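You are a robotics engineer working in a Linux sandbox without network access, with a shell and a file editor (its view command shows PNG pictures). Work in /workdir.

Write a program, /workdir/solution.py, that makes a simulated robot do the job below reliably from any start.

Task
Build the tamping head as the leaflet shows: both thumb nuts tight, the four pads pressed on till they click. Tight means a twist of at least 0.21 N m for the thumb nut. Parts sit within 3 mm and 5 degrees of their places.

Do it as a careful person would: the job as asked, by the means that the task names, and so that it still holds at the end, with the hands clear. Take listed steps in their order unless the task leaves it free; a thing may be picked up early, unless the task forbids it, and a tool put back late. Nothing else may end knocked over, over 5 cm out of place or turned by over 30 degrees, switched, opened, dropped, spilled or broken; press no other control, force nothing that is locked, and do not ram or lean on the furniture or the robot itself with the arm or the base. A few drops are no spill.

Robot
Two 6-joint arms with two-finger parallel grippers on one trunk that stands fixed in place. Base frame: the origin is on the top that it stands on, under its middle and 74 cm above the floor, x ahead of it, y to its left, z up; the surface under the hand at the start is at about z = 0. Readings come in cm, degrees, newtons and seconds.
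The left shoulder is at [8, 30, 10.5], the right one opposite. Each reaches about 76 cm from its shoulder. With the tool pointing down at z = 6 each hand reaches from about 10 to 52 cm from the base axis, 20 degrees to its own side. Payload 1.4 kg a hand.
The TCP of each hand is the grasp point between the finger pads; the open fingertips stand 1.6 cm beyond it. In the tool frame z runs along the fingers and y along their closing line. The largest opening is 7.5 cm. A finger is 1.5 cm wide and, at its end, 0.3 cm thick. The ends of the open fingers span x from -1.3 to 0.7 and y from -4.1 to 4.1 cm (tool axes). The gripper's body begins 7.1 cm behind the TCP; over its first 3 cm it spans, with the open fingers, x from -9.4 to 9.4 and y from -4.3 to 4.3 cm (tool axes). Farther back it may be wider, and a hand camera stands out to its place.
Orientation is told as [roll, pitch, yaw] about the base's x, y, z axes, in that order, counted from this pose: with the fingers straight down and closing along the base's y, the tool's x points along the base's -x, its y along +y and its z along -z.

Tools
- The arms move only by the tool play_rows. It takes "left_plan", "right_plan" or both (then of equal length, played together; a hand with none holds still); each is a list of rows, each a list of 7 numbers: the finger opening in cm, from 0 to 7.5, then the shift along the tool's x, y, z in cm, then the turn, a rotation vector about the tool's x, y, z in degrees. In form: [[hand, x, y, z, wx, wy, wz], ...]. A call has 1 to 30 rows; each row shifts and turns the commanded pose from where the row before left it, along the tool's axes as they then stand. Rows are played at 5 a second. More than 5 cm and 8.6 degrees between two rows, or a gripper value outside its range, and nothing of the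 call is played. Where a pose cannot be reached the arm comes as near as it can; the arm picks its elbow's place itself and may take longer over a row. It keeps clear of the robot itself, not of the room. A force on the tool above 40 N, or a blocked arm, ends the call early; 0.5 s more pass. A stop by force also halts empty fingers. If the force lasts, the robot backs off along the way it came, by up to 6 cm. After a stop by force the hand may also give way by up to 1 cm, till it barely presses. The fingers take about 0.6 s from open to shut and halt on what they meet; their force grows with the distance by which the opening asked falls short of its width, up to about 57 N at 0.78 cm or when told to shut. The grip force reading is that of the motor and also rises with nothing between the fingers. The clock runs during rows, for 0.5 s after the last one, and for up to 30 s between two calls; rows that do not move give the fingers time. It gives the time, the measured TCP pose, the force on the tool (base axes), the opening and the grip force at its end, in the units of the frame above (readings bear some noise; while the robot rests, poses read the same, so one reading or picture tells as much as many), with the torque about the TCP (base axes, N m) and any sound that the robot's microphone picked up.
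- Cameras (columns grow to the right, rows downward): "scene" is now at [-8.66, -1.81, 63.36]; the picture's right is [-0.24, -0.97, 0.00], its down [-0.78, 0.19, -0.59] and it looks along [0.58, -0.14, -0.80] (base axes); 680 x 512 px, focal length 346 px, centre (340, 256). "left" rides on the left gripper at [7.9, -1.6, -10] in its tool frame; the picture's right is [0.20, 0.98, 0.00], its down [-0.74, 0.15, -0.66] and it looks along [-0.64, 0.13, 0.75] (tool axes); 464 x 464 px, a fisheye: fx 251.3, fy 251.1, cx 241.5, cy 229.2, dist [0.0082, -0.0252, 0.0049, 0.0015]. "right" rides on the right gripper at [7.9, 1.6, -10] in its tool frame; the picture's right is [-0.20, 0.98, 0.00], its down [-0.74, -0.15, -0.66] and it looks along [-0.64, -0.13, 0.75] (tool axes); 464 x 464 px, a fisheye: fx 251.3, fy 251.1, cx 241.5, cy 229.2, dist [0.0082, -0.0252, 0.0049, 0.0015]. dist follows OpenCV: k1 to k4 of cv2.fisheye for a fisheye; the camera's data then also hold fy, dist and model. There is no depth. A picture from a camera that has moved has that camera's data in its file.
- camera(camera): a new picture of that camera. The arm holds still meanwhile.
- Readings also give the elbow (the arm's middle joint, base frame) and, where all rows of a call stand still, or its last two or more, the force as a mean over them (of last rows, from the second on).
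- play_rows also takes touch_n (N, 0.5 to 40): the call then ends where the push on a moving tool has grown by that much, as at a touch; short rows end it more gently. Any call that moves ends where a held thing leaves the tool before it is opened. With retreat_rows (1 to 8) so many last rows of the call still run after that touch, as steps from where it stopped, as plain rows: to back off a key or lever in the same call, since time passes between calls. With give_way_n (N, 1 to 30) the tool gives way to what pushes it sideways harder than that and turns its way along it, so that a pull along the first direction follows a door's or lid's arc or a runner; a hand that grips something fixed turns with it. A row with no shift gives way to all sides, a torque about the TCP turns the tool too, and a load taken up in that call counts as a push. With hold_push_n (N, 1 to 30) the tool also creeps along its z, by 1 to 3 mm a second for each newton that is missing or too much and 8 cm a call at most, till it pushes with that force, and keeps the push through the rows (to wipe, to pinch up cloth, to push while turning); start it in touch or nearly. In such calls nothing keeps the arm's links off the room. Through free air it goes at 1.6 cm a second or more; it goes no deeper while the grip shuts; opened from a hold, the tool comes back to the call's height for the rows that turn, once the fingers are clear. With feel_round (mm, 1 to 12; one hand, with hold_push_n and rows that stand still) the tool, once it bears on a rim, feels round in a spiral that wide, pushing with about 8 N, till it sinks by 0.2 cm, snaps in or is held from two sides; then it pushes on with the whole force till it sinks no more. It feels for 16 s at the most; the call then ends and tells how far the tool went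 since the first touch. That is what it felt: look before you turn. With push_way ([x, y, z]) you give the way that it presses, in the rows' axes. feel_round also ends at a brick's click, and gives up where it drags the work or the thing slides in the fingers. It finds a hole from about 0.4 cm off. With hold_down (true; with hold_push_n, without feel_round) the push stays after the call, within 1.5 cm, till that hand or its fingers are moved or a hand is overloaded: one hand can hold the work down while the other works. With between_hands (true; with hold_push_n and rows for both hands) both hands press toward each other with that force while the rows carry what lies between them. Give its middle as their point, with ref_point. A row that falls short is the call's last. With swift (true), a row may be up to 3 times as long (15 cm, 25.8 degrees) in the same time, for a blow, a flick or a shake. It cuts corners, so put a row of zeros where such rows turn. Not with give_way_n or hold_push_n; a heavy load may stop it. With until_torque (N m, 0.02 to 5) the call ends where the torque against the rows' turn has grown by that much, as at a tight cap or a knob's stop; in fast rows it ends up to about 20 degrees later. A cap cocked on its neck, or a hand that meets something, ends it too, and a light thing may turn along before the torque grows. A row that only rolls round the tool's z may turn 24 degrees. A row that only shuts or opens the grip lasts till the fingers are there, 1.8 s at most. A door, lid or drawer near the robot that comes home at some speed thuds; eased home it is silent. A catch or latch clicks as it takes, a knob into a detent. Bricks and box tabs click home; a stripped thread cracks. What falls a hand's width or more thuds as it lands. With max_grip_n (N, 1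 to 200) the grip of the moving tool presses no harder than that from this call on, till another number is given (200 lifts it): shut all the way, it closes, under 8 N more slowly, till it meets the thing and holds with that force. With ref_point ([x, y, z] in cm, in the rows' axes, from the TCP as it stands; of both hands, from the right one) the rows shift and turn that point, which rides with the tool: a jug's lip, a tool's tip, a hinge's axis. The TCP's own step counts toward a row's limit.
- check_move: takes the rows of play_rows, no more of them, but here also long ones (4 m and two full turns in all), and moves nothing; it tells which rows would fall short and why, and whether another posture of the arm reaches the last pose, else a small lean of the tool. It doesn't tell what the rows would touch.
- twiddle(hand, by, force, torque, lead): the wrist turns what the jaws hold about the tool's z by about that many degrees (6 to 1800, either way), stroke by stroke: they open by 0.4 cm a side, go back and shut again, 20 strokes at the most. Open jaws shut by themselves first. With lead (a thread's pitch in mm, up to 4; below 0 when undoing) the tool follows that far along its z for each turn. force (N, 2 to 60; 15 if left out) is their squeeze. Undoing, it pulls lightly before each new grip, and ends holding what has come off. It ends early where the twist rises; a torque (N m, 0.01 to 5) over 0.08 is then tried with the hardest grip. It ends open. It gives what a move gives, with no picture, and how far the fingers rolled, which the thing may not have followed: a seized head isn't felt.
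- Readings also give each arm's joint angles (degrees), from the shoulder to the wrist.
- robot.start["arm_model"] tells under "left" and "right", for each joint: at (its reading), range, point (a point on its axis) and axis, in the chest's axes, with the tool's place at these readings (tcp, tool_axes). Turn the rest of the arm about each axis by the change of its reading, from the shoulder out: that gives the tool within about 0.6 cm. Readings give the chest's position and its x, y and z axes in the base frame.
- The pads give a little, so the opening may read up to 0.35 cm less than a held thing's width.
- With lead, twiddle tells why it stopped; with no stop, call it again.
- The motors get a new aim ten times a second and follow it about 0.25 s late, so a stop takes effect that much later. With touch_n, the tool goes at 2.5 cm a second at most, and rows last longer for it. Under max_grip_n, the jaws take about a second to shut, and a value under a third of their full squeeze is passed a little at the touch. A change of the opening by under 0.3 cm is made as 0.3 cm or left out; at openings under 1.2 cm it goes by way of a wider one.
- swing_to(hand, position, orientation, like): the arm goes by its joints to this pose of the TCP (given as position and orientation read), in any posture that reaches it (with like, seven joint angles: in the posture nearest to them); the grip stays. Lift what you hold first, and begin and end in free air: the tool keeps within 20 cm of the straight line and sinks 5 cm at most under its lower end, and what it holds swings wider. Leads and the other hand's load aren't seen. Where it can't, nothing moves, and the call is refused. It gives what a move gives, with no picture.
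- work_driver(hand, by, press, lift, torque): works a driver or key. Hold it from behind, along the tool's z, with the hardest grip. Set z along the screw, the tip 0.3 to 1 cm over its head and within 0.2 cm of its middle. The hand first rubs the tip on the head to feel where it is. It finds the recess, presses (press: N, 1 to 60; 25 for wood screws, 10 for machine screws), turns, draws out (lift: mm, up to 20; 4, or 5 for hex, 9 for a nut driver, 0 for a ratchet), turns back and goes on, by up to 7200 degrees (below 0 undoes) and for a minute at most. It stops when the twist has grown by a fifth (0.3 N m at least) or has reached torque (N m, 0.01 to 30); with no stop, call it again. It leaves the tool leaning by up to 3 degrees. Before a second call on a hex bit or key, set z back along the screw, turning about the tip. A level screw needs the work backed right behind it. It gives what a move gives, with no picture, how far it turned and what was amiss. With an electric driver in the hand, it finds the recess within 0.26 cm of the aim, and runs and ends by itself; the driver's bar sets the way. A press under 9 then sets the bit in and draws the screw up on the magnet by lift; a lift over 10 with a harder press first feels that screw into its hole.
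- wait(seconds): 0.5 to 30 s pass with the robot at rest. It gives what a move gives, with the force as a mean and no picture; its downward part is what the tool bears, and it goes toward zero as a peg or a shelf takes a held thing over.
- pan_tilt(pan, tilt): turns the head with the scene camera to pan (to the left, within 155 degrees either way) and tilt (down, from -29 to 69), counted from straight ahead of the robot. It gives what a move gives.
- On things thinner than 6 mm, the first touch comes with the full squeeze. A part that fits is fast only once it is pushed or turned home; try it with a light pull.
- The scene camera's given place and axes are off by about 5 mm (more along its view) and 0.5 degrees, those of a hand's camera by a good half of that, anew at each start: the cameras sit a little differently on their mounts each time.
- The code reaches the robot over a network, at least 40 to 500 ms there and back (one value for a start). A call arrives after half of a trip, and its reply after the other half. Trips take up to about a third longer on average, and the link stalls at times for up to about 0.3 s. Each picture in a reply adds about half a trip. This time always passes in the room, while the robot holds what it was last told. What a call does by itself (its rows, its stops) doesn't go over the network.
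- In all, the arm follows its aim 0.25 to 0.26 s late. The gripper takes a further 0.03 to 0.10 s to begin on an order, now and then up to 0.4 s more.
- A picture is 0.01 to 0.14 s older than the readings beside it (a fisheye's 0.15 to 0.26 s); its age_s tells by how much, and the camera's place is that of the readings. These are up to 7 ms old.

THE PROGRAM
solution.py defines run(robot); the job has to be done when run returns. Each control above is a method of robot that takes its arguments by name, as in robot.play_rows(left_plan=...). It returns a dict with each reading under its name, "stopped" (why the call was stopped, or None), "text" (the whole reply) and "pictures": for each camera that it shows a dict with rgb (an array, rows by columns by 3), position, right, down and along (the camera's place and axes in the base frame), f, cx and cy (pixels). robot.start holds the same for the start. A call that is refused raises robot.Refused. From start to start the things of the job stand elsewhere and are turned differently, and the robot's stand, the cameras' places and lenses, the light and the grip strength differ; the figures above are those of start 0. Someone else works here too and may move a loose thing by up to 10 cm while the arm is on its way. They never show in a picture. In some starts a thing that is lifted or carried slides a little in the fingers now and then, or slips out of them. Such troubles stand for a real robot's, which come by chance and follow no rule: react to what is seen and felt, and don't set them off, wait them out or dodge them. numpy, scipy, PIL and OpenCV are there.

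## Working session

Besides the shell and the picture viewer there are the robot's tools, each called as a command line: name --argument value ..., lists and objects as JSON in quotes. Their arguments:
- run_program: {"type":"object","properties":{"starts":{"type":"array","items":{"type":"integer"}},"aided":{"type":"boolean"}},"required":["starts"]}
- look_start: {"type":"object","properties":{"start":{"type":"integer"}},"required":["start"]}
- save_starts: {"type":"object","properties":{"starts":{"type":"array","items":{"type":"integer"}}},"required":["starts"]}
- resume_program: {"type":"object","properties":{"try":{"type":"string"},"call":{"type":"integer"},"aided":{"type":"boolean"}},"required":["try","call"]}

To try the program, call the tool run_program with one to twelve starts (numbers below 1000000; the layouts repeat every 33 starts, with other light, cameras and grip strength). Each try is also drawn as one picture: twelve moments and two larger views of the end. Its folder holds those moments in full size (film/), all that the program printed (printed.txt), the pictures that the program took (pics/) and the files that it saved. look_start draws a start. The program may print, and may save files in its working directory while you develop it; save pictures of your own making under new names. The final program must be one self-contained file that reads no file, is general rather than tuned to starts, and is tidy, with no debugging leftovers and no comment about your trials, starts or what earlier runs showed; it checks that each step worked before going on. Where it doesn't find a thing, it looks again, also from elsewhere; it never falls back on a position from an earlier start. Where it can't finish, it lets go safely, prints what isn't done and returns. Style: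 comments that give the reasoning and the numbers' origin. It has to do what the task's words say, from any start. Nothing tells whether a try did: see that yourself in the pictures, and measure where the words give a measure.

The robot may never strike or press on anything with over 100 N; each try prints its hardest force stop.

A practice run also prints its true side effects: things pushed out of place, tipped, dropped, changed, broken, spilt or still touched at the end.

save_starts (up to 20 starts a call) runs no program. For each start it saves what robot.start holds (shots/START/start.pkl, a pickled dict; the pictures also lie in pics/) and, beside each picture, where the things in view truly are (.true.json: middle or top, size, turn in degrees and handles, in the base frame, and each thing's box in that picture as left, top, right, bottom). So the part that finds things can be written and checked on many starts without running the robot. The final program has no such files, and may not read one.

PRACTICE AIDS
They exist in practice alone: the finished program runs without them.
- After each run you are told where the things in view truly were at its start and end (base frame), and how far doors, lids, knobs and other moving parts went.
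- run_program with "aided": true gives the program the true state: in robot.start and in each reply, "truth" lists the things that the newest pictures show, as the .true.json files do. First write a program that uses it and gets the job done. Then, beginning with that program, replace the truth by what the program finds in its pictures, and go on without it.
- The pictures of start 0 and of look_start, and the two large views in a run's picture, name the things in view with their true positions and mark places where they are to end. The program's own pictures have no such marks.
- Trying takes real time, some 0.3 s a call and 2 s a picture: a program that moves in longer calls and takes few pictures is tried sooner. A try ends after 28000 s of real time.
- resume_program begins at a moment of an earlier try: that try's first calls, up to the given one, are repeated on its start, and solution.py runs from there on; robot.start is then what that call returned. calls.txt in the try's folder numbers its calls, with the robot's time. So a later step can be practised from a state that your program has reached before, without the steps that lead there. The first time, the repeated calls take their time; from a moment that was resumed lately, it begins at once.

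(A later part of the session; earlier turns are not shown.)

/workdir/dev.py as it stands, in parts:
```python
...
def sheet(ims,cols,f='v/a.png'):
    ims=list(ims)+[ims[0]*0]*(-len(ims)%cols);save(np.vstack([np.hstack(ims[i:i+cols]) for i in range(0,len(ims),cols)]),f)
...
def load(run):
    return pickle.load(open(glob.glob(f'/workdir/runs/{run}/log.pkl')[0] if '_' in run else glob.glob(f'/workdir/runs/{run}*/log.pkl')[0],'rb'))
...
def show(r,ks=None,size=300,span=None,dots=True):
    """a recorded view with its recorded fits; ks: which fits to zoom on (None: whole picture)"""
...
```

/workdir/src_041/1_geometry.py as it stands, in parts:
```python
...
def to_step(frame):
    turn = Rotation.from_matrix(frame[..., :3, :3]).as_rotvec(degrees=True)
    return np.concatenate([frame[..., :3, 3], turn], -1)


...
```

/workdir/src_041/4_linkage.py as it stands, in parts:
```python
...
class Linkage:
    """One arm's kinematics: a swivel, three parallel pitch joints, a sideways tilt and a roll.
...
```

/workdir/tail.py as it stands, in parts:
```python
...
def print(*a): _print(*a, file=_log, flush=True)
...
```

```bash
cd /workdir && cat > t.py <<'E'
from dev import *
L=load('041_start14')
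for n,k,kw,r in L['calls']:
    if 473<=n<=483:
        print(n,k,{a:(len(b) if isinstance(b,list) else b) for a,b in kw.items()},r.get('left_position'),r.get('left_orientation'),r.get('left_finger_gap'),r.get('left_gripper_force'),r.get('left_contact_force'),r.get('stopped'),r.get('heard'))
V=[v for v in L['views'] if v['n'] in (476,480)]
sheet([show(v,None,464) for v in V],2)
for v in V: print(v['n'],to_step(v['tool']))
E
python t.py
```

```text
473 play_rows {'left_plan': 6} [34.87, 39.21, 3.01] [-1.5, -12.7, 62.2] 7.0 0.1 [-2.0, -0.4, -0.6] None None
474 play_rows {'left_plan': 9} [34.59, 39.2, 2.18] [-0.2, -11.5, 61.8] 7.0 0.1 [-3.4, -1.7, -0.1] None None
475 play_rows {'left_plan': 6, 'max_grip_n': 50} [34.58, 39.19, 2.1] [-0.2, -11.4, 61.8] 4.38 47.2 [0.0, -1.1, -0.1] None None
476 camera {'camera': 'left'} None None None None None None None
477 play_rows {'left_plan': 8} [34.93, 39.62, 5.75] [-0.3, -13.0, 62.0] 4.38 47.5 [-0.5, -1.2, -7.3] None None
478 play_rows {'left_plan': 30} [33.76, 10.19, 23.36] [-23.1, -14.9, 49.3] 4.38 47.5 [1.0, 0.9, -6.8] None None
479 play_rows {'left_plan': 12} [31.04, 10.56, 14.41] [-1.3, -11.5, 44.5] 4.38 47.5 [-0.1, 1.2, -2.7] None None
480 camera {'camera': 'left'} None None None None None None None
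481 play_rows {'left_plan': 20} [33.67, 8.59, 13.34] [0.5, 8.0, 42.6] 4.38 46.9 [-7.4, 4.9, -5.7] None None
482 play_rows {'left_plan': 6} [33.68, 8.42, 13.52] [0.0, 9.0, 42.8] 4.38 47.5 [1.4, 2.1, -1.9] None None
483 play_rows {'left_plan': 6} [34.04, 7.05, 13.85] [-2.8, 11.8, 44.2] 4.38 47.6 [-2.3, 3.5, -4.4] None None
476 [ 34.89  39.09   2.18 -88.95 146.28   7.52]
480 [ 30.96  10.9   14.19 -65.25 156.62   6.59]
```

View /workdir/v/a.png

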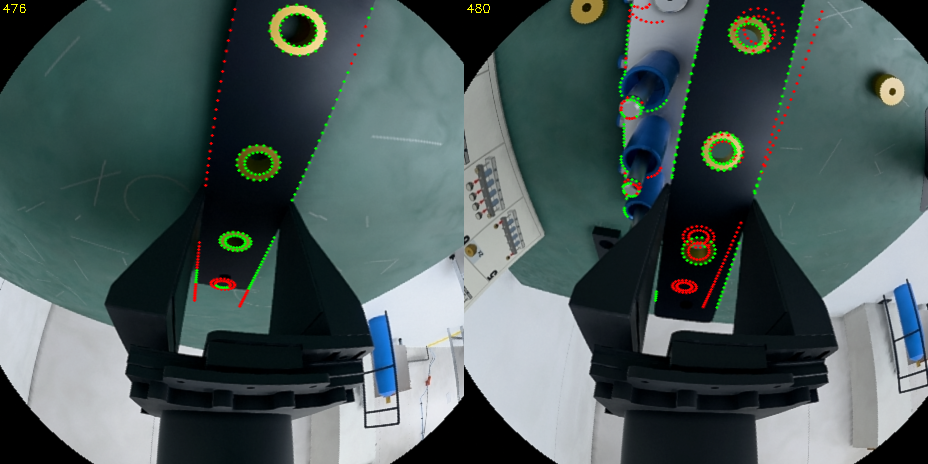

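```bash
cd /workdir && cat > t.py <<'E'
from dev import *
L=load('041_start14')
st=L['marks']['ready']['start']
K=Linkage(st,'left')
for n,k,kw,r in L['calls']:
    if 477<=n<=500 and k=='play_rows':
        print(n,len(kw['left_plan']),r.get('left_position'),r.get('left_orientation'),r.get('left_joint angles'),r.get('left_contact_force'),r.get('stopped'),'REACH' if 'reach' in r['text'] else '')
print(K.low,K.high)
print([r['text'] for n,k,kw,r in L['calls'] if n==484][0][:600])
E
python t.py; cat src/4_linkage.py | sed -n 1,150p
```

```text
477 8 [34.93, 39.62, 5.75] [-0.3, -13.0, 62.0] [-19.2, 6.9, 0.0, 111.7, 51.6, 98.6, 42.0] [-0.5, -1.2, -7.3] None 
478 30 [33.76, 10.19, 23.36] [-23.1, -14.9, 49.3] [33.6, -2.2, 0.0, 84.9, 72.2, 100.8, 77.5] [1.0, 0.9, -6.8] None 
479 12 [31.04, 10.56, 14.41] [-1.3, -11.5, 44.5] [35.9, 8.6, 0.0, 89.7, 78.5, 101.1, 80.0] [-0.1, 1.2, -2.7] None 
481 20 [33.67, 8.59, 13.34] [0.5, 8.0, 42.6] [27.5, 22.5, 0.0, 77.4, 83.3, 82.6, 69.9] [-7.4, 4.9, -5.7] None 
482 6 [33.68, 8.42, 13.52] [0.0, 9.0, 42.8] [27.2, 22.4, 0.0, 77.4, 83.2, 81.5, 69.8] [1.4, 2.1, -1.9] None 
483 6 [34.04, 7.05, 13.85] [-2.8, 11.8, 44.2] [27.2, 22.4, 0.0, 77.4, 81.2, 77.9, 71.6] [-2.3, 3.5, -4.4] None 
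484 6 [34.08, 7.1, 13.82] [-2.8, 11.5, 44.2] [27.3, 22.4, 0.0, 77.4, 81.1, 78.2, 71.6] [-1.3, 3.7, -2.6] None 
485 6 [34.22, 7.27, 13.72] [-2.7, 10.8, 44.3] [27.2, 22.4, 0.0, 77.4, 81.0, 78.9, 71.7] [0.3, 2.1, -0.4] None 
486 6 [34.26, 7.27, 13.71] [-2.8, 10.7, 44.3] [27.2, 22.4, 0.0, 77.4, 80.9, 78.9, 71.7] [-4.4, 2.6, -3.6] None 
487 6 [34.55, 7.01, 13.71] [-3.7, 10.4, 44.0] [27.4, 22.4, 0.0, 77.4, 80.0, 79.0, 71.7] [-3.3, 2.1, -1.0] None 
488 6 [33.1, 8.56, 13.52] [2.1, 9.3, 45.6] [27.4, 22.4, 0.0, 77.6, 84.8, 81.7, 72.5] [-2.8, 1.4, -4.3] None 
489 6 [33.76, 8.15, 13.48] [-1.1, 9.2, 41.4] [27.4, 22.4, 0.0, 77.6, 82.3, 81.1, 68.7] [-0.9, 1.4, -1.6] None 
490 6 [33.81, 8.06, 13.48] [-1.2, 9.2, 41.6] [27.4, 22.4, 0.0, 77.6, 82.2, 80.9, 69.0] [-0.5, 3.3, -0.9] None 
491 6 [36.37, 5.4, 13.94] [-8.5, 11.2, 47.3] [27.4, 22.4, 0.0, 77.6, 74.7, 77.0, 76.1] [-3.2, 1.5, -5.3] None 
492 7 [33.39, 8.13, 13.62] [-0.3, 10.1, 42.5] [27.4, 22.4, 0.0, 77.5, 83.3, 80.4, 69.6] [-2.0, 2.4, -3.6] None 
493 6 [33.44, 8.08, 13.62] [-0.4, 10.1, 42.6] [27.4, 22.4, 0.0, 77.6, 83.2, 80.4, 69.7] [-1.5, 2.7, -1.5] None 
494 6 [33.73, 7.77, 13.65] [-1.2, 10.2, 43.2] [27.4, 22.4, 0.0, 77.6, 82.3, 80.0, 70.5] [-0.3, 3.9, -0.4] None 
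495 6 [36.75, 5.47, 13.85] [-8.9, 10.2, 47.5] [27.4, 22.4, 0.0, 77.5, 74.0, 77.9, 76.3] [-2.1, 1.1, -4.8] None 
496 12 [36.5, 5.07, 12.64] [-6.6, 12.5, 48.2] [27.4, 24.6, 0.0, 77.6, 74.4, 76.3, 76.7] [-5.9, 2.9, -3.4] None 
497 10 [36.39, 4.99, 12.22] [-5.8, 13.3, 48.4] [27.4, 25.4, 0.0, 77.6, 74.6, 75.8, 76.8] [-5.0, 2.4, -0.3] None 
498 13 [33.2, 6.9, 11.78] [2.2, 12.4, 41.5] [28.7, 26.5, 0.0, 76.6, 83.2, 79.1, 69.4] [-7.7, 5.3, -2.5] None 
499 11 [33.47, 7.32, 10.46] [3.6, 11.1, 43.1] [28.5, 27.1, 0.0, 78.4, 81.5, 80.6, 70.7] [-2.5, 2.7, -0.2] None 
500 12 [33.37, 7.14, 9.54] [3.4, 12.0, 43.5] [28.5, 27.1, 0.0, 80.6, 79.3, 79.7, 71.0] [-1.9, 3.7, 0.8] None 
[-148.  -88.    2.  -88.    2. -118.] [173. 118. 175.  88. 178. 118.]
time: 1172.0
left_position: [34.08, 7.1, 13.82]
left_orientation: [-2.8, 11.5, 44.2]
left_contact_force: [-1.3, 3.7, -2.6]
left_wrist_torque: [0.02, 0.22, -0.56]
left_finger_gap: 4.38
left_gripper_force: 47.2
left_joint angles: [27.3, 22.4, 0.0, 77.4, 81.1, 78.2, 71.6]
left_elbow: [16.72, 24.49, 34.89]
right_position: [25.73, -35.67, 51.63]
right_orientation: [-12.0, -83.2, -4.2]
right_contact_force: [-0.4, 0.4, -0.7]
right_wrist_torque: [-0.02, -0.01, 0.0]
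right_finger_gap: 5.83
right_gripper_force: 0.2
right_joint angles: [-13.8, -25.2, 0.0, 53.8, 68.1, 92.5, -1.1]
right_elbow: [-3.0, -27.81


# ---------------------------------------------------------------------------- the arm's build

SHOULDER = np.array([0, 1, 0, 0, 0, 0])
PITCH = np.array([0, 1, 1, 1, 0, 0])


class Linkage:
    """One arm's kinematics: a swivel, three parallel pitch joints, a sideways tilt and a roll.
    Every method takes one posture or an array of them."""

    def __init__(self, start, side):
        model = start['arm_model'][side]
        chest = pose(squared_up(start['chest axes']), start['chest position'])
        self.moving = [i for i, (low, high) in enumerate(model['range']) if high > low]
        self.rest = np.array(model['at'])[self.moving]
        self.low, self.high = np.array(model['range'])[self.moving].T
        self.limits = self.low + 0.2, self.high - 0.2
        self.points = carry(chest, np.array(model['point'])[self.moving])
        self.axes = unit(np.array(model['axis'])[self.moving] @ chest[:3, :3].T)
        self.tool = chest @ pose(squared_up(model['tool_axes']), model['tcp'])
        self.straight = self.rest[2] - angle_about(self.axes[1], *np.diff(self.points[1:4], axis=0))  # the elbow
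        # The axes of the last two joints meet in the wrist.
        self.wrist = self.points[5] + self.axes[5] * ((self.points[4] - self.points[5]) @ self.axes[5])

    def moved(self, frame):
        """The same arm, moved as a whole."""
        other = copy.copy(self)
        other.points, other.wrist = carry(frame, self.points), carry(frame, self.wrist)
        other.axes, other.tool = self.axes @ frame[:3, :3].T, frame @ self.tool
        return other

    def link(self, joint, angles):
        turn = turns(self.axes[joint], angles)
        return pose(turn, self.points[joint] - turn @ self.points[joint])

    def links(self, joints):
        """How each link is moved from where the model has it."""
        angles = np.moveaxis(joints - self.rest, -1, 0)
        return list(itertools.accumulate((self.link(i, angles[i]) for i in range(6)), np.matmul))

    def place(self, joints):
        return self.links(joints)[-1] @ self.tool

    def hinges(self, joints):
        """A point on each joint's axis, and the axes."""
        links = np.stack(self.links(joints), -3)
        return rotated(links[..., :3, :3], self.points) + links[..., :3, 3], rotated(links[..., :3, :3], self.axes)

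    def levers(self, joints, point):
        """The cm that a point riding with the tool moves for a radian of each joint."""
        points, axes = self.hinges(joints)
        return np.cross(axes, point[..., None, :] - points)

    def loads(self, joints):
        """The weight's torque on each joint (N m), taking some 10 N at the elbow, the wrist and the hand."""
        points, axes = self.hinges(joints)
        hand = (self.place(joints) @ shift(-3.5, 0, -8))[..., :3, 3]
        total = 0
        for last, weight, point in ((1, 11, points[..., 2, :]), (2, 9, points[..., 3, :]), (5, 11, hand)):
            sink = -np.cross(axes, point[..., None, :] - points)[..., 2] / 100
            total = total + weight * sink * (np.arange(6) <= last)
        return total

    def swivel_to(self, point):
        """The first joint's angle that turns the arm towards a point."""
        return self.rest[0] + angle_about(self.axes[0], np.cross(self.axes[1], Z), point - self.points[0])

    def solve(self, tool):
        """The joint angles for a tool pose, with the elbow up; NaN where it is too far."""
        pitch, (shoulder, elbow, knuckle) = self.axes[1], self.points[1:4]
        moved = tool @ inv(self.tool)
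        wrist = rotated(moved[..., :3, :3], self.wrist) + moved[..., :3, 3]
        swivel = self.swivel_to(wrist) - self.rest[0]
        moved = self.link(0, -swivel) @ moved
        wrist = rotated(moved[..., :3, :3], self.wrist) + moved[..., :3, 3]
        pointing = rotated(moved[..., :3, :3], self.axes[5])
        at_rest = angle_about(self.axes[4], pitch, self.axes[5])
        tilt = np.sign(at_rest) * np.degrees(np.arccos(np.clip(pointing @ pitch, -1, 1))) - at_rest
        total = angle_about(pitch, turns(self.axes[4], tilt) @ self.axes[5], pointing)
        reach = wrist + turns(pitch, total) @ (knuckle - self.wrist) - shoulder
        upper, fore = elbow - shoulder, knuckle - elbow
        cosine = (length(reach) ** 2 - upper @ upper - fore @ fore) / (2 * length(upper) * length(fore))
        bend = np.degrees(np.arccos(np.where(abs(cosine) <= 1, cosine, np.nan))) - angle_about(pitch, upper, fore)
        lift = angle_about(pitch, upper + turns(pitch, bend) @ fore, reach)
        unrolled = turns(pitch, total) @ turns(self.axes[4], tilt)
        roll = angle_about(pointing, unrolled @ self.tool[:3, 0], moved[..., :3, :3] @ self.tool[:3, 0])
        joints = self.rest + np.stack([swivel, lift, bend, total - lift - bend, tilt, roll], -1)
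        middle = (self.low + self.high) / 2
        return middle + wrap(joints - middle)

    def swung_up(self, joints, point, height):
        """A posture turned at the shoulder alone, so that a point riding with the tool rises by height."""
        return joints + SHOULDER * np.degrees(height / self.levers(joints, point)[..., 1, 2:])

    def above(self, tool, height):
        """The joint angles for the pose straight above a tool pose; at full stretch, swung up from it."""
        joints = self.solve(shift(z=height) @ tool)
        stretched = ~(joints[..., 2] > self.straight + 15)
        if stretched.any():
            joints[stretched] = self.swung_up(self.solve(tool[stretched]), tool[stretched][:, :3, 3], height)
        return joints

    def leeway(self, joints):
        """Degrees to the nearest end of a joint's range. A straight elbow and a tool that points
        sideways are singular, so those ranges count as shorter."""
        low = np.maximum(self.low + (0, 0, 0, 0, 25, 0), np.where(np.arange(6) == 2, self.straight + 4, -np.inf))
        spare = np.minimum(joints - low, self.high - joints - (0, 0, 0, 0, 25, 0))
        return np.nan_to_num(spare.min(-1), nan=-90)


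# A finger by its depth along the tool's z: its back edge (x) and its thickness. It is cranked
# and pointed; its front edge is straight.
FINGER = np.array([(1.65, -0.4, 0.3), (0.9, -0.9, 0.4), (0.1, -1.6, 0.6), (-0.9, -2.4, 0.9), (-1.9, -3.2, 1.2),
                   (-3.0, -4.0, 1.6), (-4.3, -5.2, 2.3), (-5.8, -6.5, 2.8)])
FINGER_FRONT = 0.7
PINCH = np.array([-0.1, 0.0, 0.9])  # the middle of the fingertips' faces
PALM = Solid(box((-9.4, 0.7), (-6, 6), (-20, -5.8)))


def finger_solids(opening):
    return [Solid([(x, side * (opening / 2 + y), z) for z, back, thick in rows
                   for x in (back, FINGER_FRONT) for y in (0, thick)])
            for side in (1, -1) for rows in (FINGER[:4] + np.outer([1, 0, 0, 0], (0.2, 0, 0)), FINGER[3:])]


def hand_balls(opening, eye):
    """The hand as balls (x, y, z, radius) in the tool's frame. Each finger widens into its carriage."""
    rows = [*FINGER[:6], (-4.4, -6.4, 2.1), (-6.0, -9.0, 2.5), (-7.3, -9.7, 2.7)]
    fingers = [(x, side * (opening + thick) / 2, z, thick / 2 + 0.05) for z, back, thick in rows for side in (1, -1)
               for x in np.linspace(back + thick / 2, FINGER_FRONT - thick / 4, 2 + int(-back / max(thick, 0.8)))]
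    rails = np.c_[box((-7.6, -5.1, -2.6, -0.1), (-2.5, 0, 2.5), [-8.8]), np.full(12, 2.0)]
    motor = [(-4.4, 0, z, 3.5) for z in (-12.0, -15.0, -17.5)]
    camera = [(*eye + (0.5, 0, -0.9), 1.6), (2.2, eye[1] / 3, -11.5, 1.0), (5.2, eye[1] * 2 / 3, -11.3, 1.0)]
    return np.vstack([fingers, rails, motor, camera])


# The upper arm, the forearm and the wrist as balls: after which joint, how far on to the next, radius.
LIMBS = [(1, 0.5, 5), (1, 0.75, 5), (1, 1, 6), (2, 0.25, 5), (2, 0.5, 4.5), (2, 0.75, 4.5), (2, 1, 4.5), (3, 1, 3.5)]
ARM_BALLS = len(LIMBS) + 1


def arm_balls(linkage, joints):
    """The limbs, and the motor that stands out from the wrist."""
    points, axes = linkage.hinges(joints)
    centres = [points[..., i, :] * (1 - share) + points[..., i + 1, :] * share for i, share, _ in LIMBS]
    outward = np.sign((linkage.points[4] - linkage.wrist) @ linkage.axes[4])
    centres.append(points[..., 4, :] + 2.3 * outward * axes[..., 4, :])
    return np.stack(centres, -2), np.r_[np.array(LIMBS)[:, 2], 3.7]
```

```bash
cd /workdir && python - <<'E'
import glob,re
import numpy as np
rows={}
for f in sorted(glob.glob('runs/0[34][0-9]_start*/log.txt')):
    if int(f[5:8])<36: continue
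    kind=None;first=False
    for l in open(f):
        m=re.match(r'plan (barrel|piston rod|guide plate|thumb nut|tamping pad|pad)',l)
        if m: kind=m.group(1)
        if l.startswith('  picked'): first=True
        m=re.match(r'  held \[(.*)\] ([\d.]+) (\d+)',l)
        if m and kind:
            v=np.array(m.group(1).split(),float)
            rows.setdefault(kind,[]).append((f[5:-8],first,v,float(m.group(2)),int(m.group(3))));first=False
np.set_printoptions(precision=2,suppress=True,linewidth=170)
for k,R in rows.items():
    R2=[r for r in R if not r[1]]
    print(k,len(R),len(R2),'bad share',sum(r[3]<.5 for r in R2))
    for r in R2:
        if np.abs(r[2][3:]).max()>(2 if k=='guide plate' else 4) or np.abs(r[2][:3]).max()>.45 or r[3]<.45: print('   ',r[0],r[2],r[3],r[4])
E
```

```text
barrel 767 484 bad share 0
    038_start13 [ 0.03 -0.01 -0.49  0.08 -0.04  0.03] 0.78 36
    039_start52 [-0.04 -0.26 -0.53 -0.65  0.1   0.04] 0.81 34
    039_start58 [ 0.07 -0.03 -0.83 -0.19 -0.5   0.02] 0.76 25
    040_start13 [ 0.57 -0.02 -0.09 -0.04 -6.03  0.04] 0.8 45
    040_start8 [-0.17 -0.16 -0.78 -0.33  0.3  -0.03] 0.91 43
    041_start13 [ 0.55  0.03 -0.03  0.11 -2.37  0.02] 0.98 56
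piston rod 689 434 bad share 7
    038_start5 [-0.26 -0.4   0.52 -3.95  3.06  0.02] 0.6 31
    040_start13 [-0.04  0.03 -0.07  0.06 -3.6   0.05] 0.39 16
    040_start24 [-0.68 -0.02 -0.01 -0.02  2.24 -0.01] 0.79 11
    041_start11 [ 0.51 -0.02 -0.01 -0.11 -2.19  0.02] 0.1 3
    041_start11 [ 0.19  0.02  0.86 -0.04  3.34  0.01] 0.58 18
    041_start19 [ 0.65 -0.05 -0.14 -0.15 -3.6   0.05] 0.7 37
    041_start8 [ 0.56 -0.07 -0.11 -0.22 -2.4   0.04] 0.56 29
    041_start81 [-0.51 -0.22  0.06 -1.57  4.06  0.02] 0.89 47
guide plate 167 105 bad share 5
    036_start1 [ 0.05 -0.    0.03 -0.14 -2.45 -0.11] 0.71 204
    036_start1 [ 0.06 -0.    0.03 -0.09 -2.46 -0.12] 0.76 220
    036_start1 [ 0.06 -0.01  0.03 -0.17 -2.75 -0.19] 0.62 176
    036_start1 [ 0.03 -0.    0.03 -0.06 -2.02 -0.1 ] 0.6 175
    036_start1 [ 0.08 -0.    0.05  0.02 -2.1   0.  ] 0.73 209
    036_start1 [ 0.06 -0.    0.03 -0.03 -2.15  0.02] 0.75 217
    036_start1 [ 0.08  0.    0.03  0.02 -2.21 -0.01] 0.71 204
    039_start49 [ 0.02 -0.   -0.51  0.05 -0.41  0.19] 0.95 250
    040_start22 [ 0.   -0.   -0.17  1.47  4.03  0.  ] 0.62 26
    040_start9 [-0.01 -0.05 -0.04  0.03  0.01  0.03] 0.39 16
    041_start1 [ 0.01  0.   -0.14  1.4   4.17  0.01] 0.77 30
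    041_start14 [ 0.16 -0.01 -0.66 -0.01 -5.86 -1.15] 0.31 79
    041_start14 [  0.4    0.01  -0.13  -0.17 -20.64  -0.72] 0.85 168
    041_start8 [-0.01  0.03 -0.2   2.81  1.66  0.  ] 0.65 15
thumb nut 329 213 bad share 21
    038_start13 [-0.12  0.2  -0.45  7.11  5.95 -0.03] 0.63 24
    038_start13 [-0.33  0.39  0.49  7.22  6.08 -0.  ] 0.59 22
    038_start13 [ 0.16 -0.2   0.07  0.49  0.42  0.01] 0.32 12
    038_start13 [ 0.14 -0.12 -0.06  5.34  4.5  -0.03] 0.55 21
    038_start22 [-0.   -0.01  0.02  0.82  2.29  0.01] 0.35 15
    038_start22 [ 0.31 -0.11  0.01  1.18  3.18 -0.  ] 0.37 16
    039_start49 [-0.06  0.03  0.11 -2.03 -5.5  -0.  ] 0.44 17
    039_start49 [ 0.02 -0.01 -0.07  0.11  0.42  0.01] 0.4 16
    040_start22 [-0.01 -0.   -0.06  0.01  0.41  0.  ] 0.43 16
    040_start4 [ 0.02  0.   -0.67 -0.02 -0.23 -0.01] 0.22 8
    040_start4 [ 0.1  -0.    1.8  -0.09 -4.18 -0.01] 0.35 24
    041_start13 [ 0.02 -0.05  0.01 -0.34 -0.13  0.  ] 0.38 21
    041_start13 [ 0.01 -0.01 -0.08 -0.02  0.45  0.01] 0.42 17
    041_start13 [ 0.   -0.   -0.08 -0.05 -0.11 -0.  ] 0.22 8
    041_start13 [-0.02 -0.01  1.65 -0.06 -0.22 -0.01] 0.19 10
    041_start19 [ 0.09 -0.05 -0.    0.01  0.01  0.  ] 0.2 4
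    041_start19 [ 0.09 -0.06  0.    0.04  0.07  0.  ] 0.18 4
    041_start9 [-0.09  0.06  0.    0.02 -0.02 -0.05] 0.37 14
pad 735 576 bad share 226
    036_start2 [ 0.19 -0.23  0.07 -1.9  -1.6   0.  ] 0.36 9
    038_start1 [-0.01  0.   -0.06  0.6   1.04  0.01] 0.34 10
    038_start14 [ 0.01 -0.04 -0.02 -0.01 -0.02  0.01] 0.33 10
    038_start14 [ 0.19 -0.31  1.54 -9.58 -5.51 -0.  ] 0.33 8
    038_start14 [ 0.02 -0.03 -0.05 -0.2  -0.19  0.01] 0.26 8
    038_start14 [ 0.33 -0.4  -0.34 -3.26 -2.73  0.01] 0.33 9
    038_start14 [ 0.12  0.1  -0.22  0.1  -0.08 -0.  ] 0.41 11
    038_start14 [ 0.17  0.11  0.11  5.06 -6.07  0.02] 0.68 28
    038_start14 [-0.04 -0.13  0.02 -2.74  1.01 -0.  ] 0.39 11
    038_start14 [-0.11 -0.35 -0.22 -5.13  1.84 -0.03] 0.51 19
    038_start14 [ 0.01 -0.02  0.05  0.68 -0.26 -0.01] 0.44 16
    038_start14 [-0.02 -0.12  0.06 -1.93  0.69 -0.02] 0.42 15
    038_start14 [-0.07 -0.19 -0.   -2.14  0.78  0.  ] 0.44 12
    038_start14 [ 0.    0.01 -0.15 -1.36  0.49  0.  ] 0.34 11
    038_start14 [ -0.17  -0.52   0.24 -12.77   4.62  -0.03] 0.58 18
    038_start14 [  0.89  -0.16   0.07  -1.77 -10.03  -0.  ] 0.32 9
    038_start14 [-0.03 -0.01  0.08 -0.83 -4.88  0.01] 0.54 20
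    038_start14 [ 0.2  -0.04  0.21 -0.92 -5.3   0.01] 0.54 20
    038_start14 [-0.1   0.01  1.01  1.39  7.72 -0.  ] 0.47 17
    038_start14 [-0.02  0.01 -0.03 -0.    0.02 -0.01] 0.32 12
    038_start14 [ 0.13 -0.03  0.18 -0.82 -4.66  0.02] 0.32 12
    038_start14 [  0.63  -0.12   0.13  -2.13 -12.16   0.01] 0.38 11
    038_start14 [ 0.02  0.01  0.02 -0.19 -0.94 -0.01] 0.23 7
    038_start14 [  0.75  -0.13  -0.09  -1.84 -10.54  -0.01] 0.54 15
    038_start14 [-0.09 -0.    0.04  0.08  0.19  0.01] 0.41 15
    038_start17 [ 0.02  0.   -0.08  0.04 -0.06  0.01] 0.43 13
    038_start17 [-0.06 -0.01 -0.19  0.35 -1.03 -0.01] 0.32 12
    038_start17 [  0.24   0.08   0.27   3.75 -10.34   0.01] 0.34 14
    038_start17 [-0.07 -0.   -0.22  0.25 -0.63 -0.02] 0.29 11
    038_start17 [ 0.17  0.06  0.28  3.5  -9.74  0.01] 0.39 16
    038_start17 [  0.73   0.12   0.25   2.7  -15.41   0.01] 0.5 14
    038_start17 [-0.05  0.01 -0.3   0.14 -0.74 -0.02] 0.35 14
    038_start17 [ 0.15  0.03  0.62 -0.93  5.45 -0.  ] 0.5 18
    038_start17 [ 0.07  0.02 -0.11 -0.19  1.45 -0.01] 0.35 13
    038_start17 [ 0.09  0.02 -0.17 -0.55  3.29 -0.01] 0.42 15
    038_start17 [-0.   -0.01  0.12  0.5  -2.71  0.  ] 0.44 16
    038_start17 [-0.04 -0.01  0.14  0.51 -2.77  0.  ] 0.44 16
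    038_start17 [ 0.01  0.01 -0.15 -0.58  3.31 -0.01] 0.43 16
    038_start17 [-0.26 -0.04 -0.08 -0.9   4.94  0.  ] 0.56 20
    038_start17 [ 0.07  0.02  0.08  0.45 -2.72  0.  ] 0.44 16
    038_start17 [ 0.27  0.05  0.07  0.81 -4.48 -0.01] 0.49 17
    038_start17 [ 0.07  0.02 -0.    0.12 -0.64 -0.01] 0.25 9
    038_start17 [ 0.17  0.03  0.19  1.18 -6.57 -0.  ] 0.46 16
    038_start17 [ 0.07  0.02  0.06  0.39 -2.47  0.  ] 0.39 14
    038_start17 [ 0.25  0.05  0.13  0.98 -5.5  -0.  ] 0.46 16
    038_start17 [ 0.06  0.01  0.08  0.44 -2.64  0.01] 0.36 13
    038_start17 [ 0.21  0.04  0.15  1.05 -5.83 -0.  ] 0.46 16
    038_start17 [ 0.04  0.01 -0.    0.09 -0.69 -0.  ] 0.31 11
    038_start17 [  0.93   0.19  -0.8    2.75 -15.84  -0.01] 0.41 16
    038_start17 [ 0.31 -0.86 -0.53 -6.1  -2.21  0.01] 0.63 17
    038_start17 [-0.01  0.08  0.02  0.51  0.2   0.01] 0.36 14
    038_start17 [-0.08  0.25  0.28 -0.45 -0.15  0.01] 0.39 15
    038_start17 [ 0.02 -0.01 -0.   -0.47 -0.18  0.  ] 0.33 13
    038_start17 [-0.02  0.1   0.27 -2.62 -0.95  0.01] 0.37 14
    038_start17 [ 0.05  0.13  0.13 -0.42  0.16  0.  ] 0.25 7
    038_start17 [ 0.31  0.84 -0.57  4.86 -1.76  0.  ] 0.44 12
    038_start17 [  1.14  -0.19   0.    -2.04 -11.51  -0.  ] 0.36 13
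    038_start17 [-0.06  0.01  0.36  0.26  1.35 -0.  ] 0.35 12
    038_start17 [-0.54  0.1   0.41  1.14  6.5   0.  ] 0.29 7
    038_start17 [ 0.16 -0.02 -0.2  -0.08 -0.36 -0.01] 0.37 10
    038_start17 [ 0.27 -0.05  0.17 -1.77 -9.85  0.01] 0.55 17
    038_start22 [ 0.04 -0.03 -0.13 -1.17 -1.38 -0.01] 0.44 12
    038_start22 [ 0.42 -0.    0.5   0.01 -0.27  0.  ] 0.36 10
    038_start22 [-0.18  0.   -0.27 -0.01 -0.94  0.  ] 0.12 5
    038_start22 [ 1.17  0.01  0.31 -0.01 -8.45 -0.01] 0.36 10
    038_start22 [ 0.37 -0.    0.48  0.01  0.55 -0.01] 0.41 14
    038_start22 [  0.64  -0.02   0.84  -0.03 -11.78   0.02] 0.26 10
    038_start22 [-0.22  0.04  0.61  0.76  4.41  0.  ] 0.15 4
    038_start22 [ 0.08 -0.01  0.35  0.35  2.23 -0.  ] 0.34 12
    038_start22 [ 0.5  -0.07  0.12  0.87  4.96 -0.01] 0.46 17
    038_start22 [ 0.19 -0.    0.36  0.19  1.39 -0.02] 0.35 15
    038_start22 [-0.41  0.07 -1.22  1.94 11.12  0.01] 0.25 11
    038_start3 [-0.02  0.    0.01 -0.06 -0.29  0.  ] 0.43 13
    038_start3 [ 0.32 -0.06 -0.23 -0.96 -5.32  0.  ] 0.5 15
    038_start3 [ 0.2  -0.04 -0.27  0.03  0.15  0.  ] 0.35 9
    038_start3 [ 0.12  0.1  -0.08  0.64 -0.77 -0.  ] 0.38 10
    038_start3 [ 0.06 -0.02 -0.05 -0.08 -0.12 -0.  ] 0.39 12
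    038_start3 [  0.55  -0.2    0.26  -4.91 -13.56  -0.01] 0.58 18
    038_start3 [-0.14  0.09 -0.41  1.78  4.72 -0.03] 0.39 14
    038_start3 [-0.57  0.2  -0.16  3.38  9.21  0.01] 0.72 28
    038_start3 [ 0.21  0.09 -0.1   0.34 -1.01 -0.01] 0.31 8
    038_start3 [ 0.02  0.02  0.03  1.55 -4.38 -0.01] 0.44 18
    038_start3 [ 0.28  0.09  0.07  2.91 -7.96  0.01] 0.61 22
    038_start3 [ 0.05  0.02 -0.01  0.21 -0.62 -0.01] 0.36 13
    038_start3 [ 0.39  0.16 -0.19  1.1  -3.08 -0.02] 0.42 15
    038_start3 [ 0.22  0.09 -0.24  1.65 -4.51 -0.  ] 0.48 13
    038_start3 [ 0.12  0.05  0.07 -1.88  5.16 -0.  ] 0.42 15
    038_start3 [ 0.16  0.05  0.05 -2.05  5.64  0.01] 0.47 17
    038_start3 [ 0.13  0.03  0.13 -1.53  4.12  0.01] 0.44 16
    038_start3 [ 0.32  0.13  0.22 -3.91 10.78 -0.01] 0.49 17
    038_start5 [ -0.01  -0.04   0.68 -11.49  -9.73   0.03] 0.62 23
    038_start5 [-0.02  0.02 -0.16 -1.26 -1.47 -0.  ] 0.43 16
    038_start5 [ 0.13 -0.1   0.28 -6.64 -7.92  0.  ] 0.47 17
    038_start5 [-0.04  0.03 -0.18 -1.1  -1.24  0.  ] 0.39 15
    038_start5 [ 0.13 -0.1   0.2  -6.   -7.21 -0.01] 0.59 24
    038_start5 [-0.03  0.03 -0.28  2.17  2.57 -0.01] 0.44 16
    038_start5 [ 0.01  0.03 -0.2   1.   -1.23 -0.03] 0.39 14
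    038_start5 [ 0.22  0.17 -0.15  3.4  -4.07  0.01] 0.47 17
    038_start5 [ 0.01 -0.   -0.   -0.02 -0.24 -0.  ] 0.39 11
    038_start5 [ 0.77 -0.13 -0.37 -0.97 -5.32  0.  ] 0.56 15
    038_start5 [ 0.01  0.    0.02 -0.19 -1.18 -0.  ] 0.36 14
    038_start5 [-0.63  0.12  0.69 -0.87 -4.83  0.  ] 0.36 13
    038_start5 [-0.02  0.   -0.02 -0.12 -0.65  0.  ] 0.32 12
    038_start5 [-0.69  0.13  0.45 -0.21 -1.16  0.  ] 0.42 15
    038_start5 [ 0.    0.02 -0.03 -0.13 -0.77  0.  ] 0.27 10
    038_start5 [-0.62  0.12  0.72 -1.05 -5.91  0.  ] 0.42 15
    038_start5 [-0.07  0.03 -0.06  0.01 -0.    0.  ] 0.33 13
    038_start5 [-0.42  0.09  0.36 -0.5  -2.8   0.01] 0.33 12
    038_start5 [-0.01  0.01 -0.07 -0.06 -0.46  0.  ] 0.31 12
    038_start5 [-0.73  0.12  0.91 -1.41 -7.87 -0.  ] 0.44 16
    038_start5 [-0.11  0.04 -0.07  0.02  0.16  0.01] 0.31 12
    038_start5 [-0.42  0.07  0.48 -0.9  -5.03  0.  ] 0.42 15
    038_start5 [-0.06  0.01 -0.08 -0.05 -0.17  0.  ] 0.31 11
    038_start5 [-0.66  0.12  0.77 -1.25 -6.92  0.  ] 0.42 15
    038_start5 [-0.01 -0.01  0.03 -0.48 -2.66 -0.  ] 0.42 15
    038_start5 [ 0.05 -0.06 -0.18  0.81  0.72  0.  ] 0.36 13
    038_start5 [-0.19  0.26  0.04  6.69  5.63  0.02] 0.54 22
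    039_start37 [ 0.    0.   -0.1  -0.01  0.01 -0.  ] 0.4 21
    039_start37 [ 0.01  0.    0.    0.42  0.17 -0.01] 0.29 15
    039_start37 [-0.02  0.02  0.02 -0.02  0.13 -0.02] 0.37 20
    039_start43 [-0.   -0.01 -0.03  0.18  0.82  0.  ] 0.37 18
    039_start45 [ 0.01  0.   -0.03 -0.01  0.02  0.01] 0.43 13
    039_start45 [ 0.01  0.03 -0.05 -0.54  0.34 -0.  ] 0.39 20
    039_start45 [ 0.01 -0.04 -0.11  0.26  0.11  0.  ] 0.3 16
    039_start49 [-0.   -0.07 -0.04 -0.23  0.01  0.  ] 0.32 10
    039_start49 [ 0.05  0.01 -0.05  0.04 -0.04 -0.  ] 0.35 19
    039_start51 [-0.01  0.02 -0.25 -0.15 -0.07 -0.  ] 0.33 13
    039_start51 [ 0.07 -0.11 -0.03 -4.34 -2.47 -0.01] 0.46 17
    039_start51 [ 0.01  0.01  0.   -0.02 -0.05 -0.  ] 0.27 8
    039_start51 [-0.01 -0.    0.18  1.04 -2.87  0.  ] 0.34 10
    039_start52 [ 0.1   0.01 -0.09 -0.01  0.77 -0.01] 0.38 18
    039_start52 [ 0.   -0.02  0.01  0.3   0.09  0.01] 0.4 20
    039_start54 [ 0.02  0.01 -0.01  0.01  0.03 -0.02] 0.4 12
    039_start54 [ 0.02 -0.03 -0.13  0.68  0.4  -0.01] 0.4 12
    039_start54 [-0.   -0.01 -0.01  0.04  0.03  0.01] 0.35 11
    039_start54 [ 0.01 -0.03 -0.03 -0.01 -0.01  0.01] 0.34 11
    039_start56 [ 0.    0.01 -0.03 -0.08  0.04 -0.  ] 0.37 11
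    039_start56 [ 0.03  0.03  0.37  2.93 -3.43  0.01] 0.24 9
    039_start58 [ 0.01  0.05  0.27 -4.48  0.07 -0.  ] 0.52 25
    039_start58 [-0.01 -0.02 -0.08  0.04  0.04  0.03] 0.39 11
    039_start58 [ 0.02 -0.03 -0.15  0.12  0.19  0.02] 0.39 11
    039_start59 [-0.02 -0.01  0.38 -1.44 -7.9   0.01] 0.69 27
    039_start59 [ 0.03  0.01  0.02 -0.11  0.6  -0.01] 0.43 12
    039_start59 [ 0.01  0.01  0.08  0.01  0.02 -0.01] 0.25 8
    039_start59 [ 0.03  0.01  0.06 -0.04  0.39 -0.01] 0.44 12
    039_start59 [ 0.13  0.02 -0.18  0.02 -0.1  -0.02] 0.43 22
    039_start59 [ 0.03  0.02  0.02 -0.18  0.23 -0.  ] 0.35 18
    040_start1 [-0.   -0.01  0.05 -0.2  -0.13  0.01] 0.32 9
    040_start1 [ 0.06 -0.01 -0.15  0.24  0.64 -0.01] 0.41 12
    040_start1 [-0.    0.01 -0.03 -2.81  1.61 -0.01] 0.24 12
    040_start13 [-0.01 -0.2  -0.13 -0.39 -0.12  0.04] 0.43 23
    040_start22 [ 0.03 -0.    0.29  0.01  0.76  0.  ] 0.37 17
    040_start22 [ 0.08 -0.06  0.42 -0.87 -1.   -0.01] 0.38 11
    040_start22 [ 0.04 -0.04  0.3   0.21  0.24  0.01] 0.27 8
    040_start22 [ 0.09 -0.08  0.23  0.55  0.68  0.  ] 0.37 10
    040_start22 [ 0.11  0.01 -0.12  0.01 -0.37 -0.02] 0.4 21
    040_start22 [-0.14  0.02  0.89  0.36  2.47  0.  ] 0.44 28
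    040_start22 [-0.01  0.    0.48 -0.01  0.22 -0.  ] 0.27 17
    040_start22 [ 0.26 -0.05  1.05 -0.54 -1.94  0.  ] 0.42 26
    040_start22 [ 0.06 -0.01 -0.06  0.08  0.44  0.01] 0.37 10
    040_start22 [ 0.01  0.02  0.    0.    0.03 -0.03] 0.39 13
    040_start22 [ 0.06  0.   -0.03 -0.18 -0.93 -0.02] 0.44 18
    040_start22 [ 0.    0.02 -0.01 -0.    0.08 -0.03] 0.44 16
    040_start22 [ 0.16 -0.03 -0.16 -0.6  -3.06  0.01] 0.44 18
    040_start4 [ 0.01 -0.03 -0.12  0.23  0.12  0.  ] 0.35 18
    040_start4 [ 0.04  0.03 -0.   -0.19  0.5  -0.01] 0.34 17
    040_start4 [-0.08 -0.    0.1  -0.03  0.04  0.01] 0.17 10
    040_start4 [-0.54 -0.02  0.26  0.01  2.5  -0.01] 0.32 18
    040_start4 [ 0.52 -0.04  0.05 -0.08 -4.26  0.02] 0.74 29
    040_start6 [-0.01 -0.03 -0.25  0.53  0.09  0.01] 0.44 14
    040_start6 [ 0.04  0.1  -0.07  0.21 -0.12 -0.02] 0.41 20
    040_start6 [ 0.06  0.01 -0.29  0.02  0.22 -0.01] 0.4 20
    040_start6 [-0.06 -0.01  0.2   0.77 -4.02 -0.01] 0.53 33
    040_start9 [ 0.22 -0.13  1.21  0.64  1.11  0.  ] 0.29 8
    040_start9 [ 0.03 -0.01  0.26  0.07  0.13 -0.  ] 0.08 3
    040_start9 [ 0.15 -0.09  1.22  1.47  2.57  0.  ] 0.21 6
    040_start9 [ 0.02 -0.02  0.22  0.11  0.16  0.01] 0.19 8
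    040_start9 [ 0.48 -0.31  1.01 -0.58 -0.89  0.05] 0.69 27
    040_start9 [-0.01 -0.05 -0.07 -0.23  0.02  0.01] 0.35 18
    040_start9 [-0.04 -0.05 -0.08 -0.04  0.04  0.01] 0.35 17
    041_start1 [ 0.04 -0.06  0.04 -0.67 -0.4  -0.  ] 0.3 9
    041_start1 [-0.01 -0.03 -0.04 -0.22  0.23  0.01] 0.31 14
    041_start11 [ 0.09  0.02 -0.08 -0.    0.33 -0.02] 0.37 18
    041_start11 [ 0.03 -0.08 -0.06 -0.54 -0.32  0.01] 0.32 16
    041_start11 [-0.02 -0.01 -0.1  -0.13  0.93  0.01] 0.3 15
    041_start13 [ 0.02 -0.03 -0.06  0.96  0.6   0.  ] 0.38 20
    041_start13 [ 0.06  0.07  0.   -0.3   0.38 -0.01] 0.44 24
    041_start13 [-0.   -0.05 -0.05  0.23  0.02  0.01] 0.37 19
    041_start13 [ 0.02 -0.01  0.   -0.01 -0.05  0.02] 0.39 14
    041_start13 [ 0.02 -0.    0.02 -0.11 -0.05  0.03] 0.39 14
    041_start13 [-0.01  0.01 -0.02  3.28  1.9   0.01] 0.24 12
    041_start2 [ 0.03 -0.06 -0.01  0.27  0.16 -0.  ] 0.36 10
    041_start2 [ 0.04 -0.04 -0.01  0.1   0.1  -0.  ] 0.37 10
    041_start2 [ 0.02 -0.02  0.19 -0.06 -0.01 -0.01] 0.27 8
    041_start2 [ 0.03 -0.03  0.19 -0.32 -0.23 -0.01] 0.23 7
    041_start2 [ 0.08  0.02 -0.07 -0.04  2.22 -0.02] 0.26 12
    041_start8 [ 0.43  0.01 -0.34 -0.   -0.51  0.  ] 0.32 6
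    041_start8 [ 0.04  0.   -0.03  0.01  0.32 -0.  ] 0.42 13
    041_start8 [-0.04  0.01 -0.02 -0.    0.03  0.01] 0.32 7
    041_start8 [-0.    0.02 -0.02 -0.03 -0.02 -0.01] 0.34 18
    041_start81 [ 0.    0.   -0.27  0.07  0.52 -0.  ] 0.36 18
    041_start81 [ 0.05  0.02 -0.03 -0.01  0.02 -0.01] 0.41 12
    041_start9 [ 0.02 -0.02 -0.07 -0.09 -0.09  0.  ] 0.38 19
    041_start9 [-0.01 -0.01 -0.09  0.12  0.    0.01] 0.32 16
```

```bash
cd /workdir && python - <<'E'
import glob,re
import numpy as np
rows={}
for f in sorted(glob.glob('runs/0[34][0-9]_start*/log.txt')):
    if int(f[5:8])<38: continue
    kind=None
    for l in open(f):
        m=re.match(r'plan (barrel|piston rod|guide plate|thumb nut|tamping pad|pad)',l)
        if m: kind=m.group(1)
        m=re.match(r'  dip \[(.*?)\] \[(.*?)\] z ([-\d.]+) press ([-\d.]+)',l)
        if m and kind:
            rows.setdefault(kind,[]).append((f[5:-8],np.array(m.group(1).split(),float),np.array(m.group(2).split(),float),float(m.group(3))))
np.set_printoptions(precision=2,suppress=True,linewidth=170)
for k,R in rows.items():
    acc=[r for r in R if r[3]<-.45];d=np.array([np.linalg.norm(r[2]-r[1]) for r in acc])
    print(k,len(R),len(acc),np.percentile(d,[50,90,99,100]),[(r[0],round(x,2)) for r,x in zip(acc,d) if x>.45])
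E
sed -n 1,60p src/2_parts.py | head -5; cat src/6_belief.py
```

```text
barrel 196 171 [0.08 0.16 0.3  0.42] []
piston rod 169 158 [0.12 0.19 0.24 0.27] []
guide plate 56 44 [0.06 0.13 1.78 2.95] [('041_start14', np.float64(2.95))]
thumb nut 84 68 [0.1  0.16 0.22 0.23] []
pad 224 160 [0.07 0.19 0.33 0.35] []

# ---------------------------------------------------------------------------- the parts

# Sizes as measured on the parts.
PORTS = (-9.0, -3.0, 3.0, 9.0)  # spigots, and the plate's bushes, along the manifold


# ---------------------------------------------------------------------------- calibration

def finger_outline(side, opening):
    """The fingers' edges as the hand's camera sees them against the mat, on the tool's plane x = 0.4."""
    near = [(3.17, -2.91), (3.48, 0.16), (3.71, 1.35), (3.95, 1.7), (4.08, 1.52), (4.45, -0.56), (4.55, -1.07),
            (5.32, -2.92)]
    far = [(-5.37, -2.71), (-4.66, -1.0), (-4.16, 1.77), (-3.87, 1.57), (-3.69, 1.27), (-3.18, 0.17), (-2.63, -1.91),
           (-2.42, -2.81)]
    edges = []
    for corners in near, far:
        points = np.c_[np.full(8, 0.4), corners]
        points[:, 1] -= np.sign(points[:, 1]) * (WIDE_OPEN - opening) / 2
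        edges += [straight(a, b, np.cross(X, unit(b - a)), DARK, 0.2) for a, b in zip(points, points[1:])]
    mirror = (1, 1, 1) if side == 'right' else (1, -1, 1)
    return np.vstack(edges) * np.r_[mirror * 3, 1, 1, 1]


# What the arm's model leaves unexplained from one posture to the next, as a step of the camera.
UNEXPLAINED = deviations(0.05, 0.05, 0.05, 0.12, 0.12, 0.12)


class SeeingArm(Arm):
    """An arm that learns its errors, and where the manifold stands for it, with a Kalman filter."""

    def __init__(self, robot, side):
        self.state = np.zeros(6 + len(ARM_SPREAD))  # a step of the manifold, then the arm's errors
        self.spread = deviations(*[1e-3] * 6, *ARM_SPREAD)
        self.manifold = None
        self.calibrated = False
        super().__init__(robot, side, self.state[6:])

    def look(self):
        view = View(self.robot.camera(camera=self.side)['pictures'][self.side])
        view.frame = self.tool @ self.mount
        view.blockers = self.in_the_way()
        return view

    def in_the_way(self):
        return [solid.at(self.tool) for solid in finger_solids(self.gap) + [PALM]]

    def loosen(self, distance, angle):
        """The manifold may have slid on the mat by about so much."""
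        self.spread[:6, :6] += deviations(distance, distance, 0, 0, 0, angle)

    def rates(self, frame, in_hand=False):
        """How a thing seems to step, in its own frame, with each unknown of the arm."""
        errors = np.eye(len(ARM_SPREAD)) * 1e-3
        joints = self.joints + self.error(self.reading, errors) * (not in_hand)
        footings = np.array([self.footing(self.errors + error * (not in_hand)) for error in errors])
        mounts = self.mount @ np.array([to_pose(error[12:18]) for error in errors])
        cameras = footings @ self.stated.place(joints) @ mounts
        return np.c_[np.zeros((6, 6)), to_step(inv(frame) @ self.tool @ self.mount @ inv(cameras) @ frame).T / 1e-3]

    def doubt(self, frame, rates, in_hand=False):
        """The covariance of where a thing seems to be."""
        camera = inv(frame) @ self.tool @ self.mount
        lever = to_step(camera @ np.array([to_pose(step) for step in np.eye(6) * 1e-3]) @ inv(camera)).T / 1e-3
        return rates @ self.spread @ rates.T + lever @ UNEXPLAINED @ lever.T * (0.1 if in_hand else 1)

    def learn(self, expected, fit, rates, doubt):
        gain = self.spread @ rates.T @ np.linalg.inv(doubt)
        self.state += gain @ to_step(inv(expected) @ fit.frame)
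        self.spread -= gain @ (doubt - fit.covariance) @ gain.T
        self.spread = (self.spread + self.spread.T) / 2
        self.manifold = self.manifold @ to_pose(self.state[:6])
        self.state[:6] = 0
        self.linkage = self.stated.moved(self.footing(self.errors))

    def sight_fingers(self, view):
        """The open fingers in the picture tell how the camera sits on the hand."""
        tool, blockers, view.blockers = self.tool, view.blockers, []
        rates = self.rates(tool, True)
        doubt = self.doubt(tool, rates, True) + deviations(0.04, 0.03, 0.04, 0.3, 0.3, 0.3)
        fit = view.find(tool, lambda eye: finger_outline(self.side, self.gap), doubt)
        view.blockers = blockers
        if fit.good(0.6):
            self.learn(tool, fit, rates, doubt)
            view.frame = self.tool @ self.mount
        return fit.good(0.6)

    def sight_manifold(self, view, outline):
        """Learns from the manifold in the picture. Returns its pose as seen from this posture, or None."""
        rates = self.rates(self.manifold)
        rates[:, :6] = np.eye(6)
        spread = self.spread.copy()
        for distance, angle, share in (0.02, 0.04, 0.5), (0.7, 2, 0.55):  # it may have been nudged
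            self.loosen(distance, angle)
            doubt = self.doubt(self.manifold, rates)
            fit = view.find(self.manifold, outline, doubt)
            if fit.good(share, 35):
                break
        else:
            self.spread = spread
            return None
        seen = inv(view.frame) @ fit.frame
        self.learn(self.manifold, fit, rates, doubt)
        view.frame = self.tool @ self.mount
        return view.frame @ seen

    def sight(self, view, frame, outline, spread, in_hand=False):
        """Fits a thing that lies within spread of frame."""
        return view.find(frame, outline, spread + self.doubt(frame, self.rates(frame, in_hand), in_hand))
```

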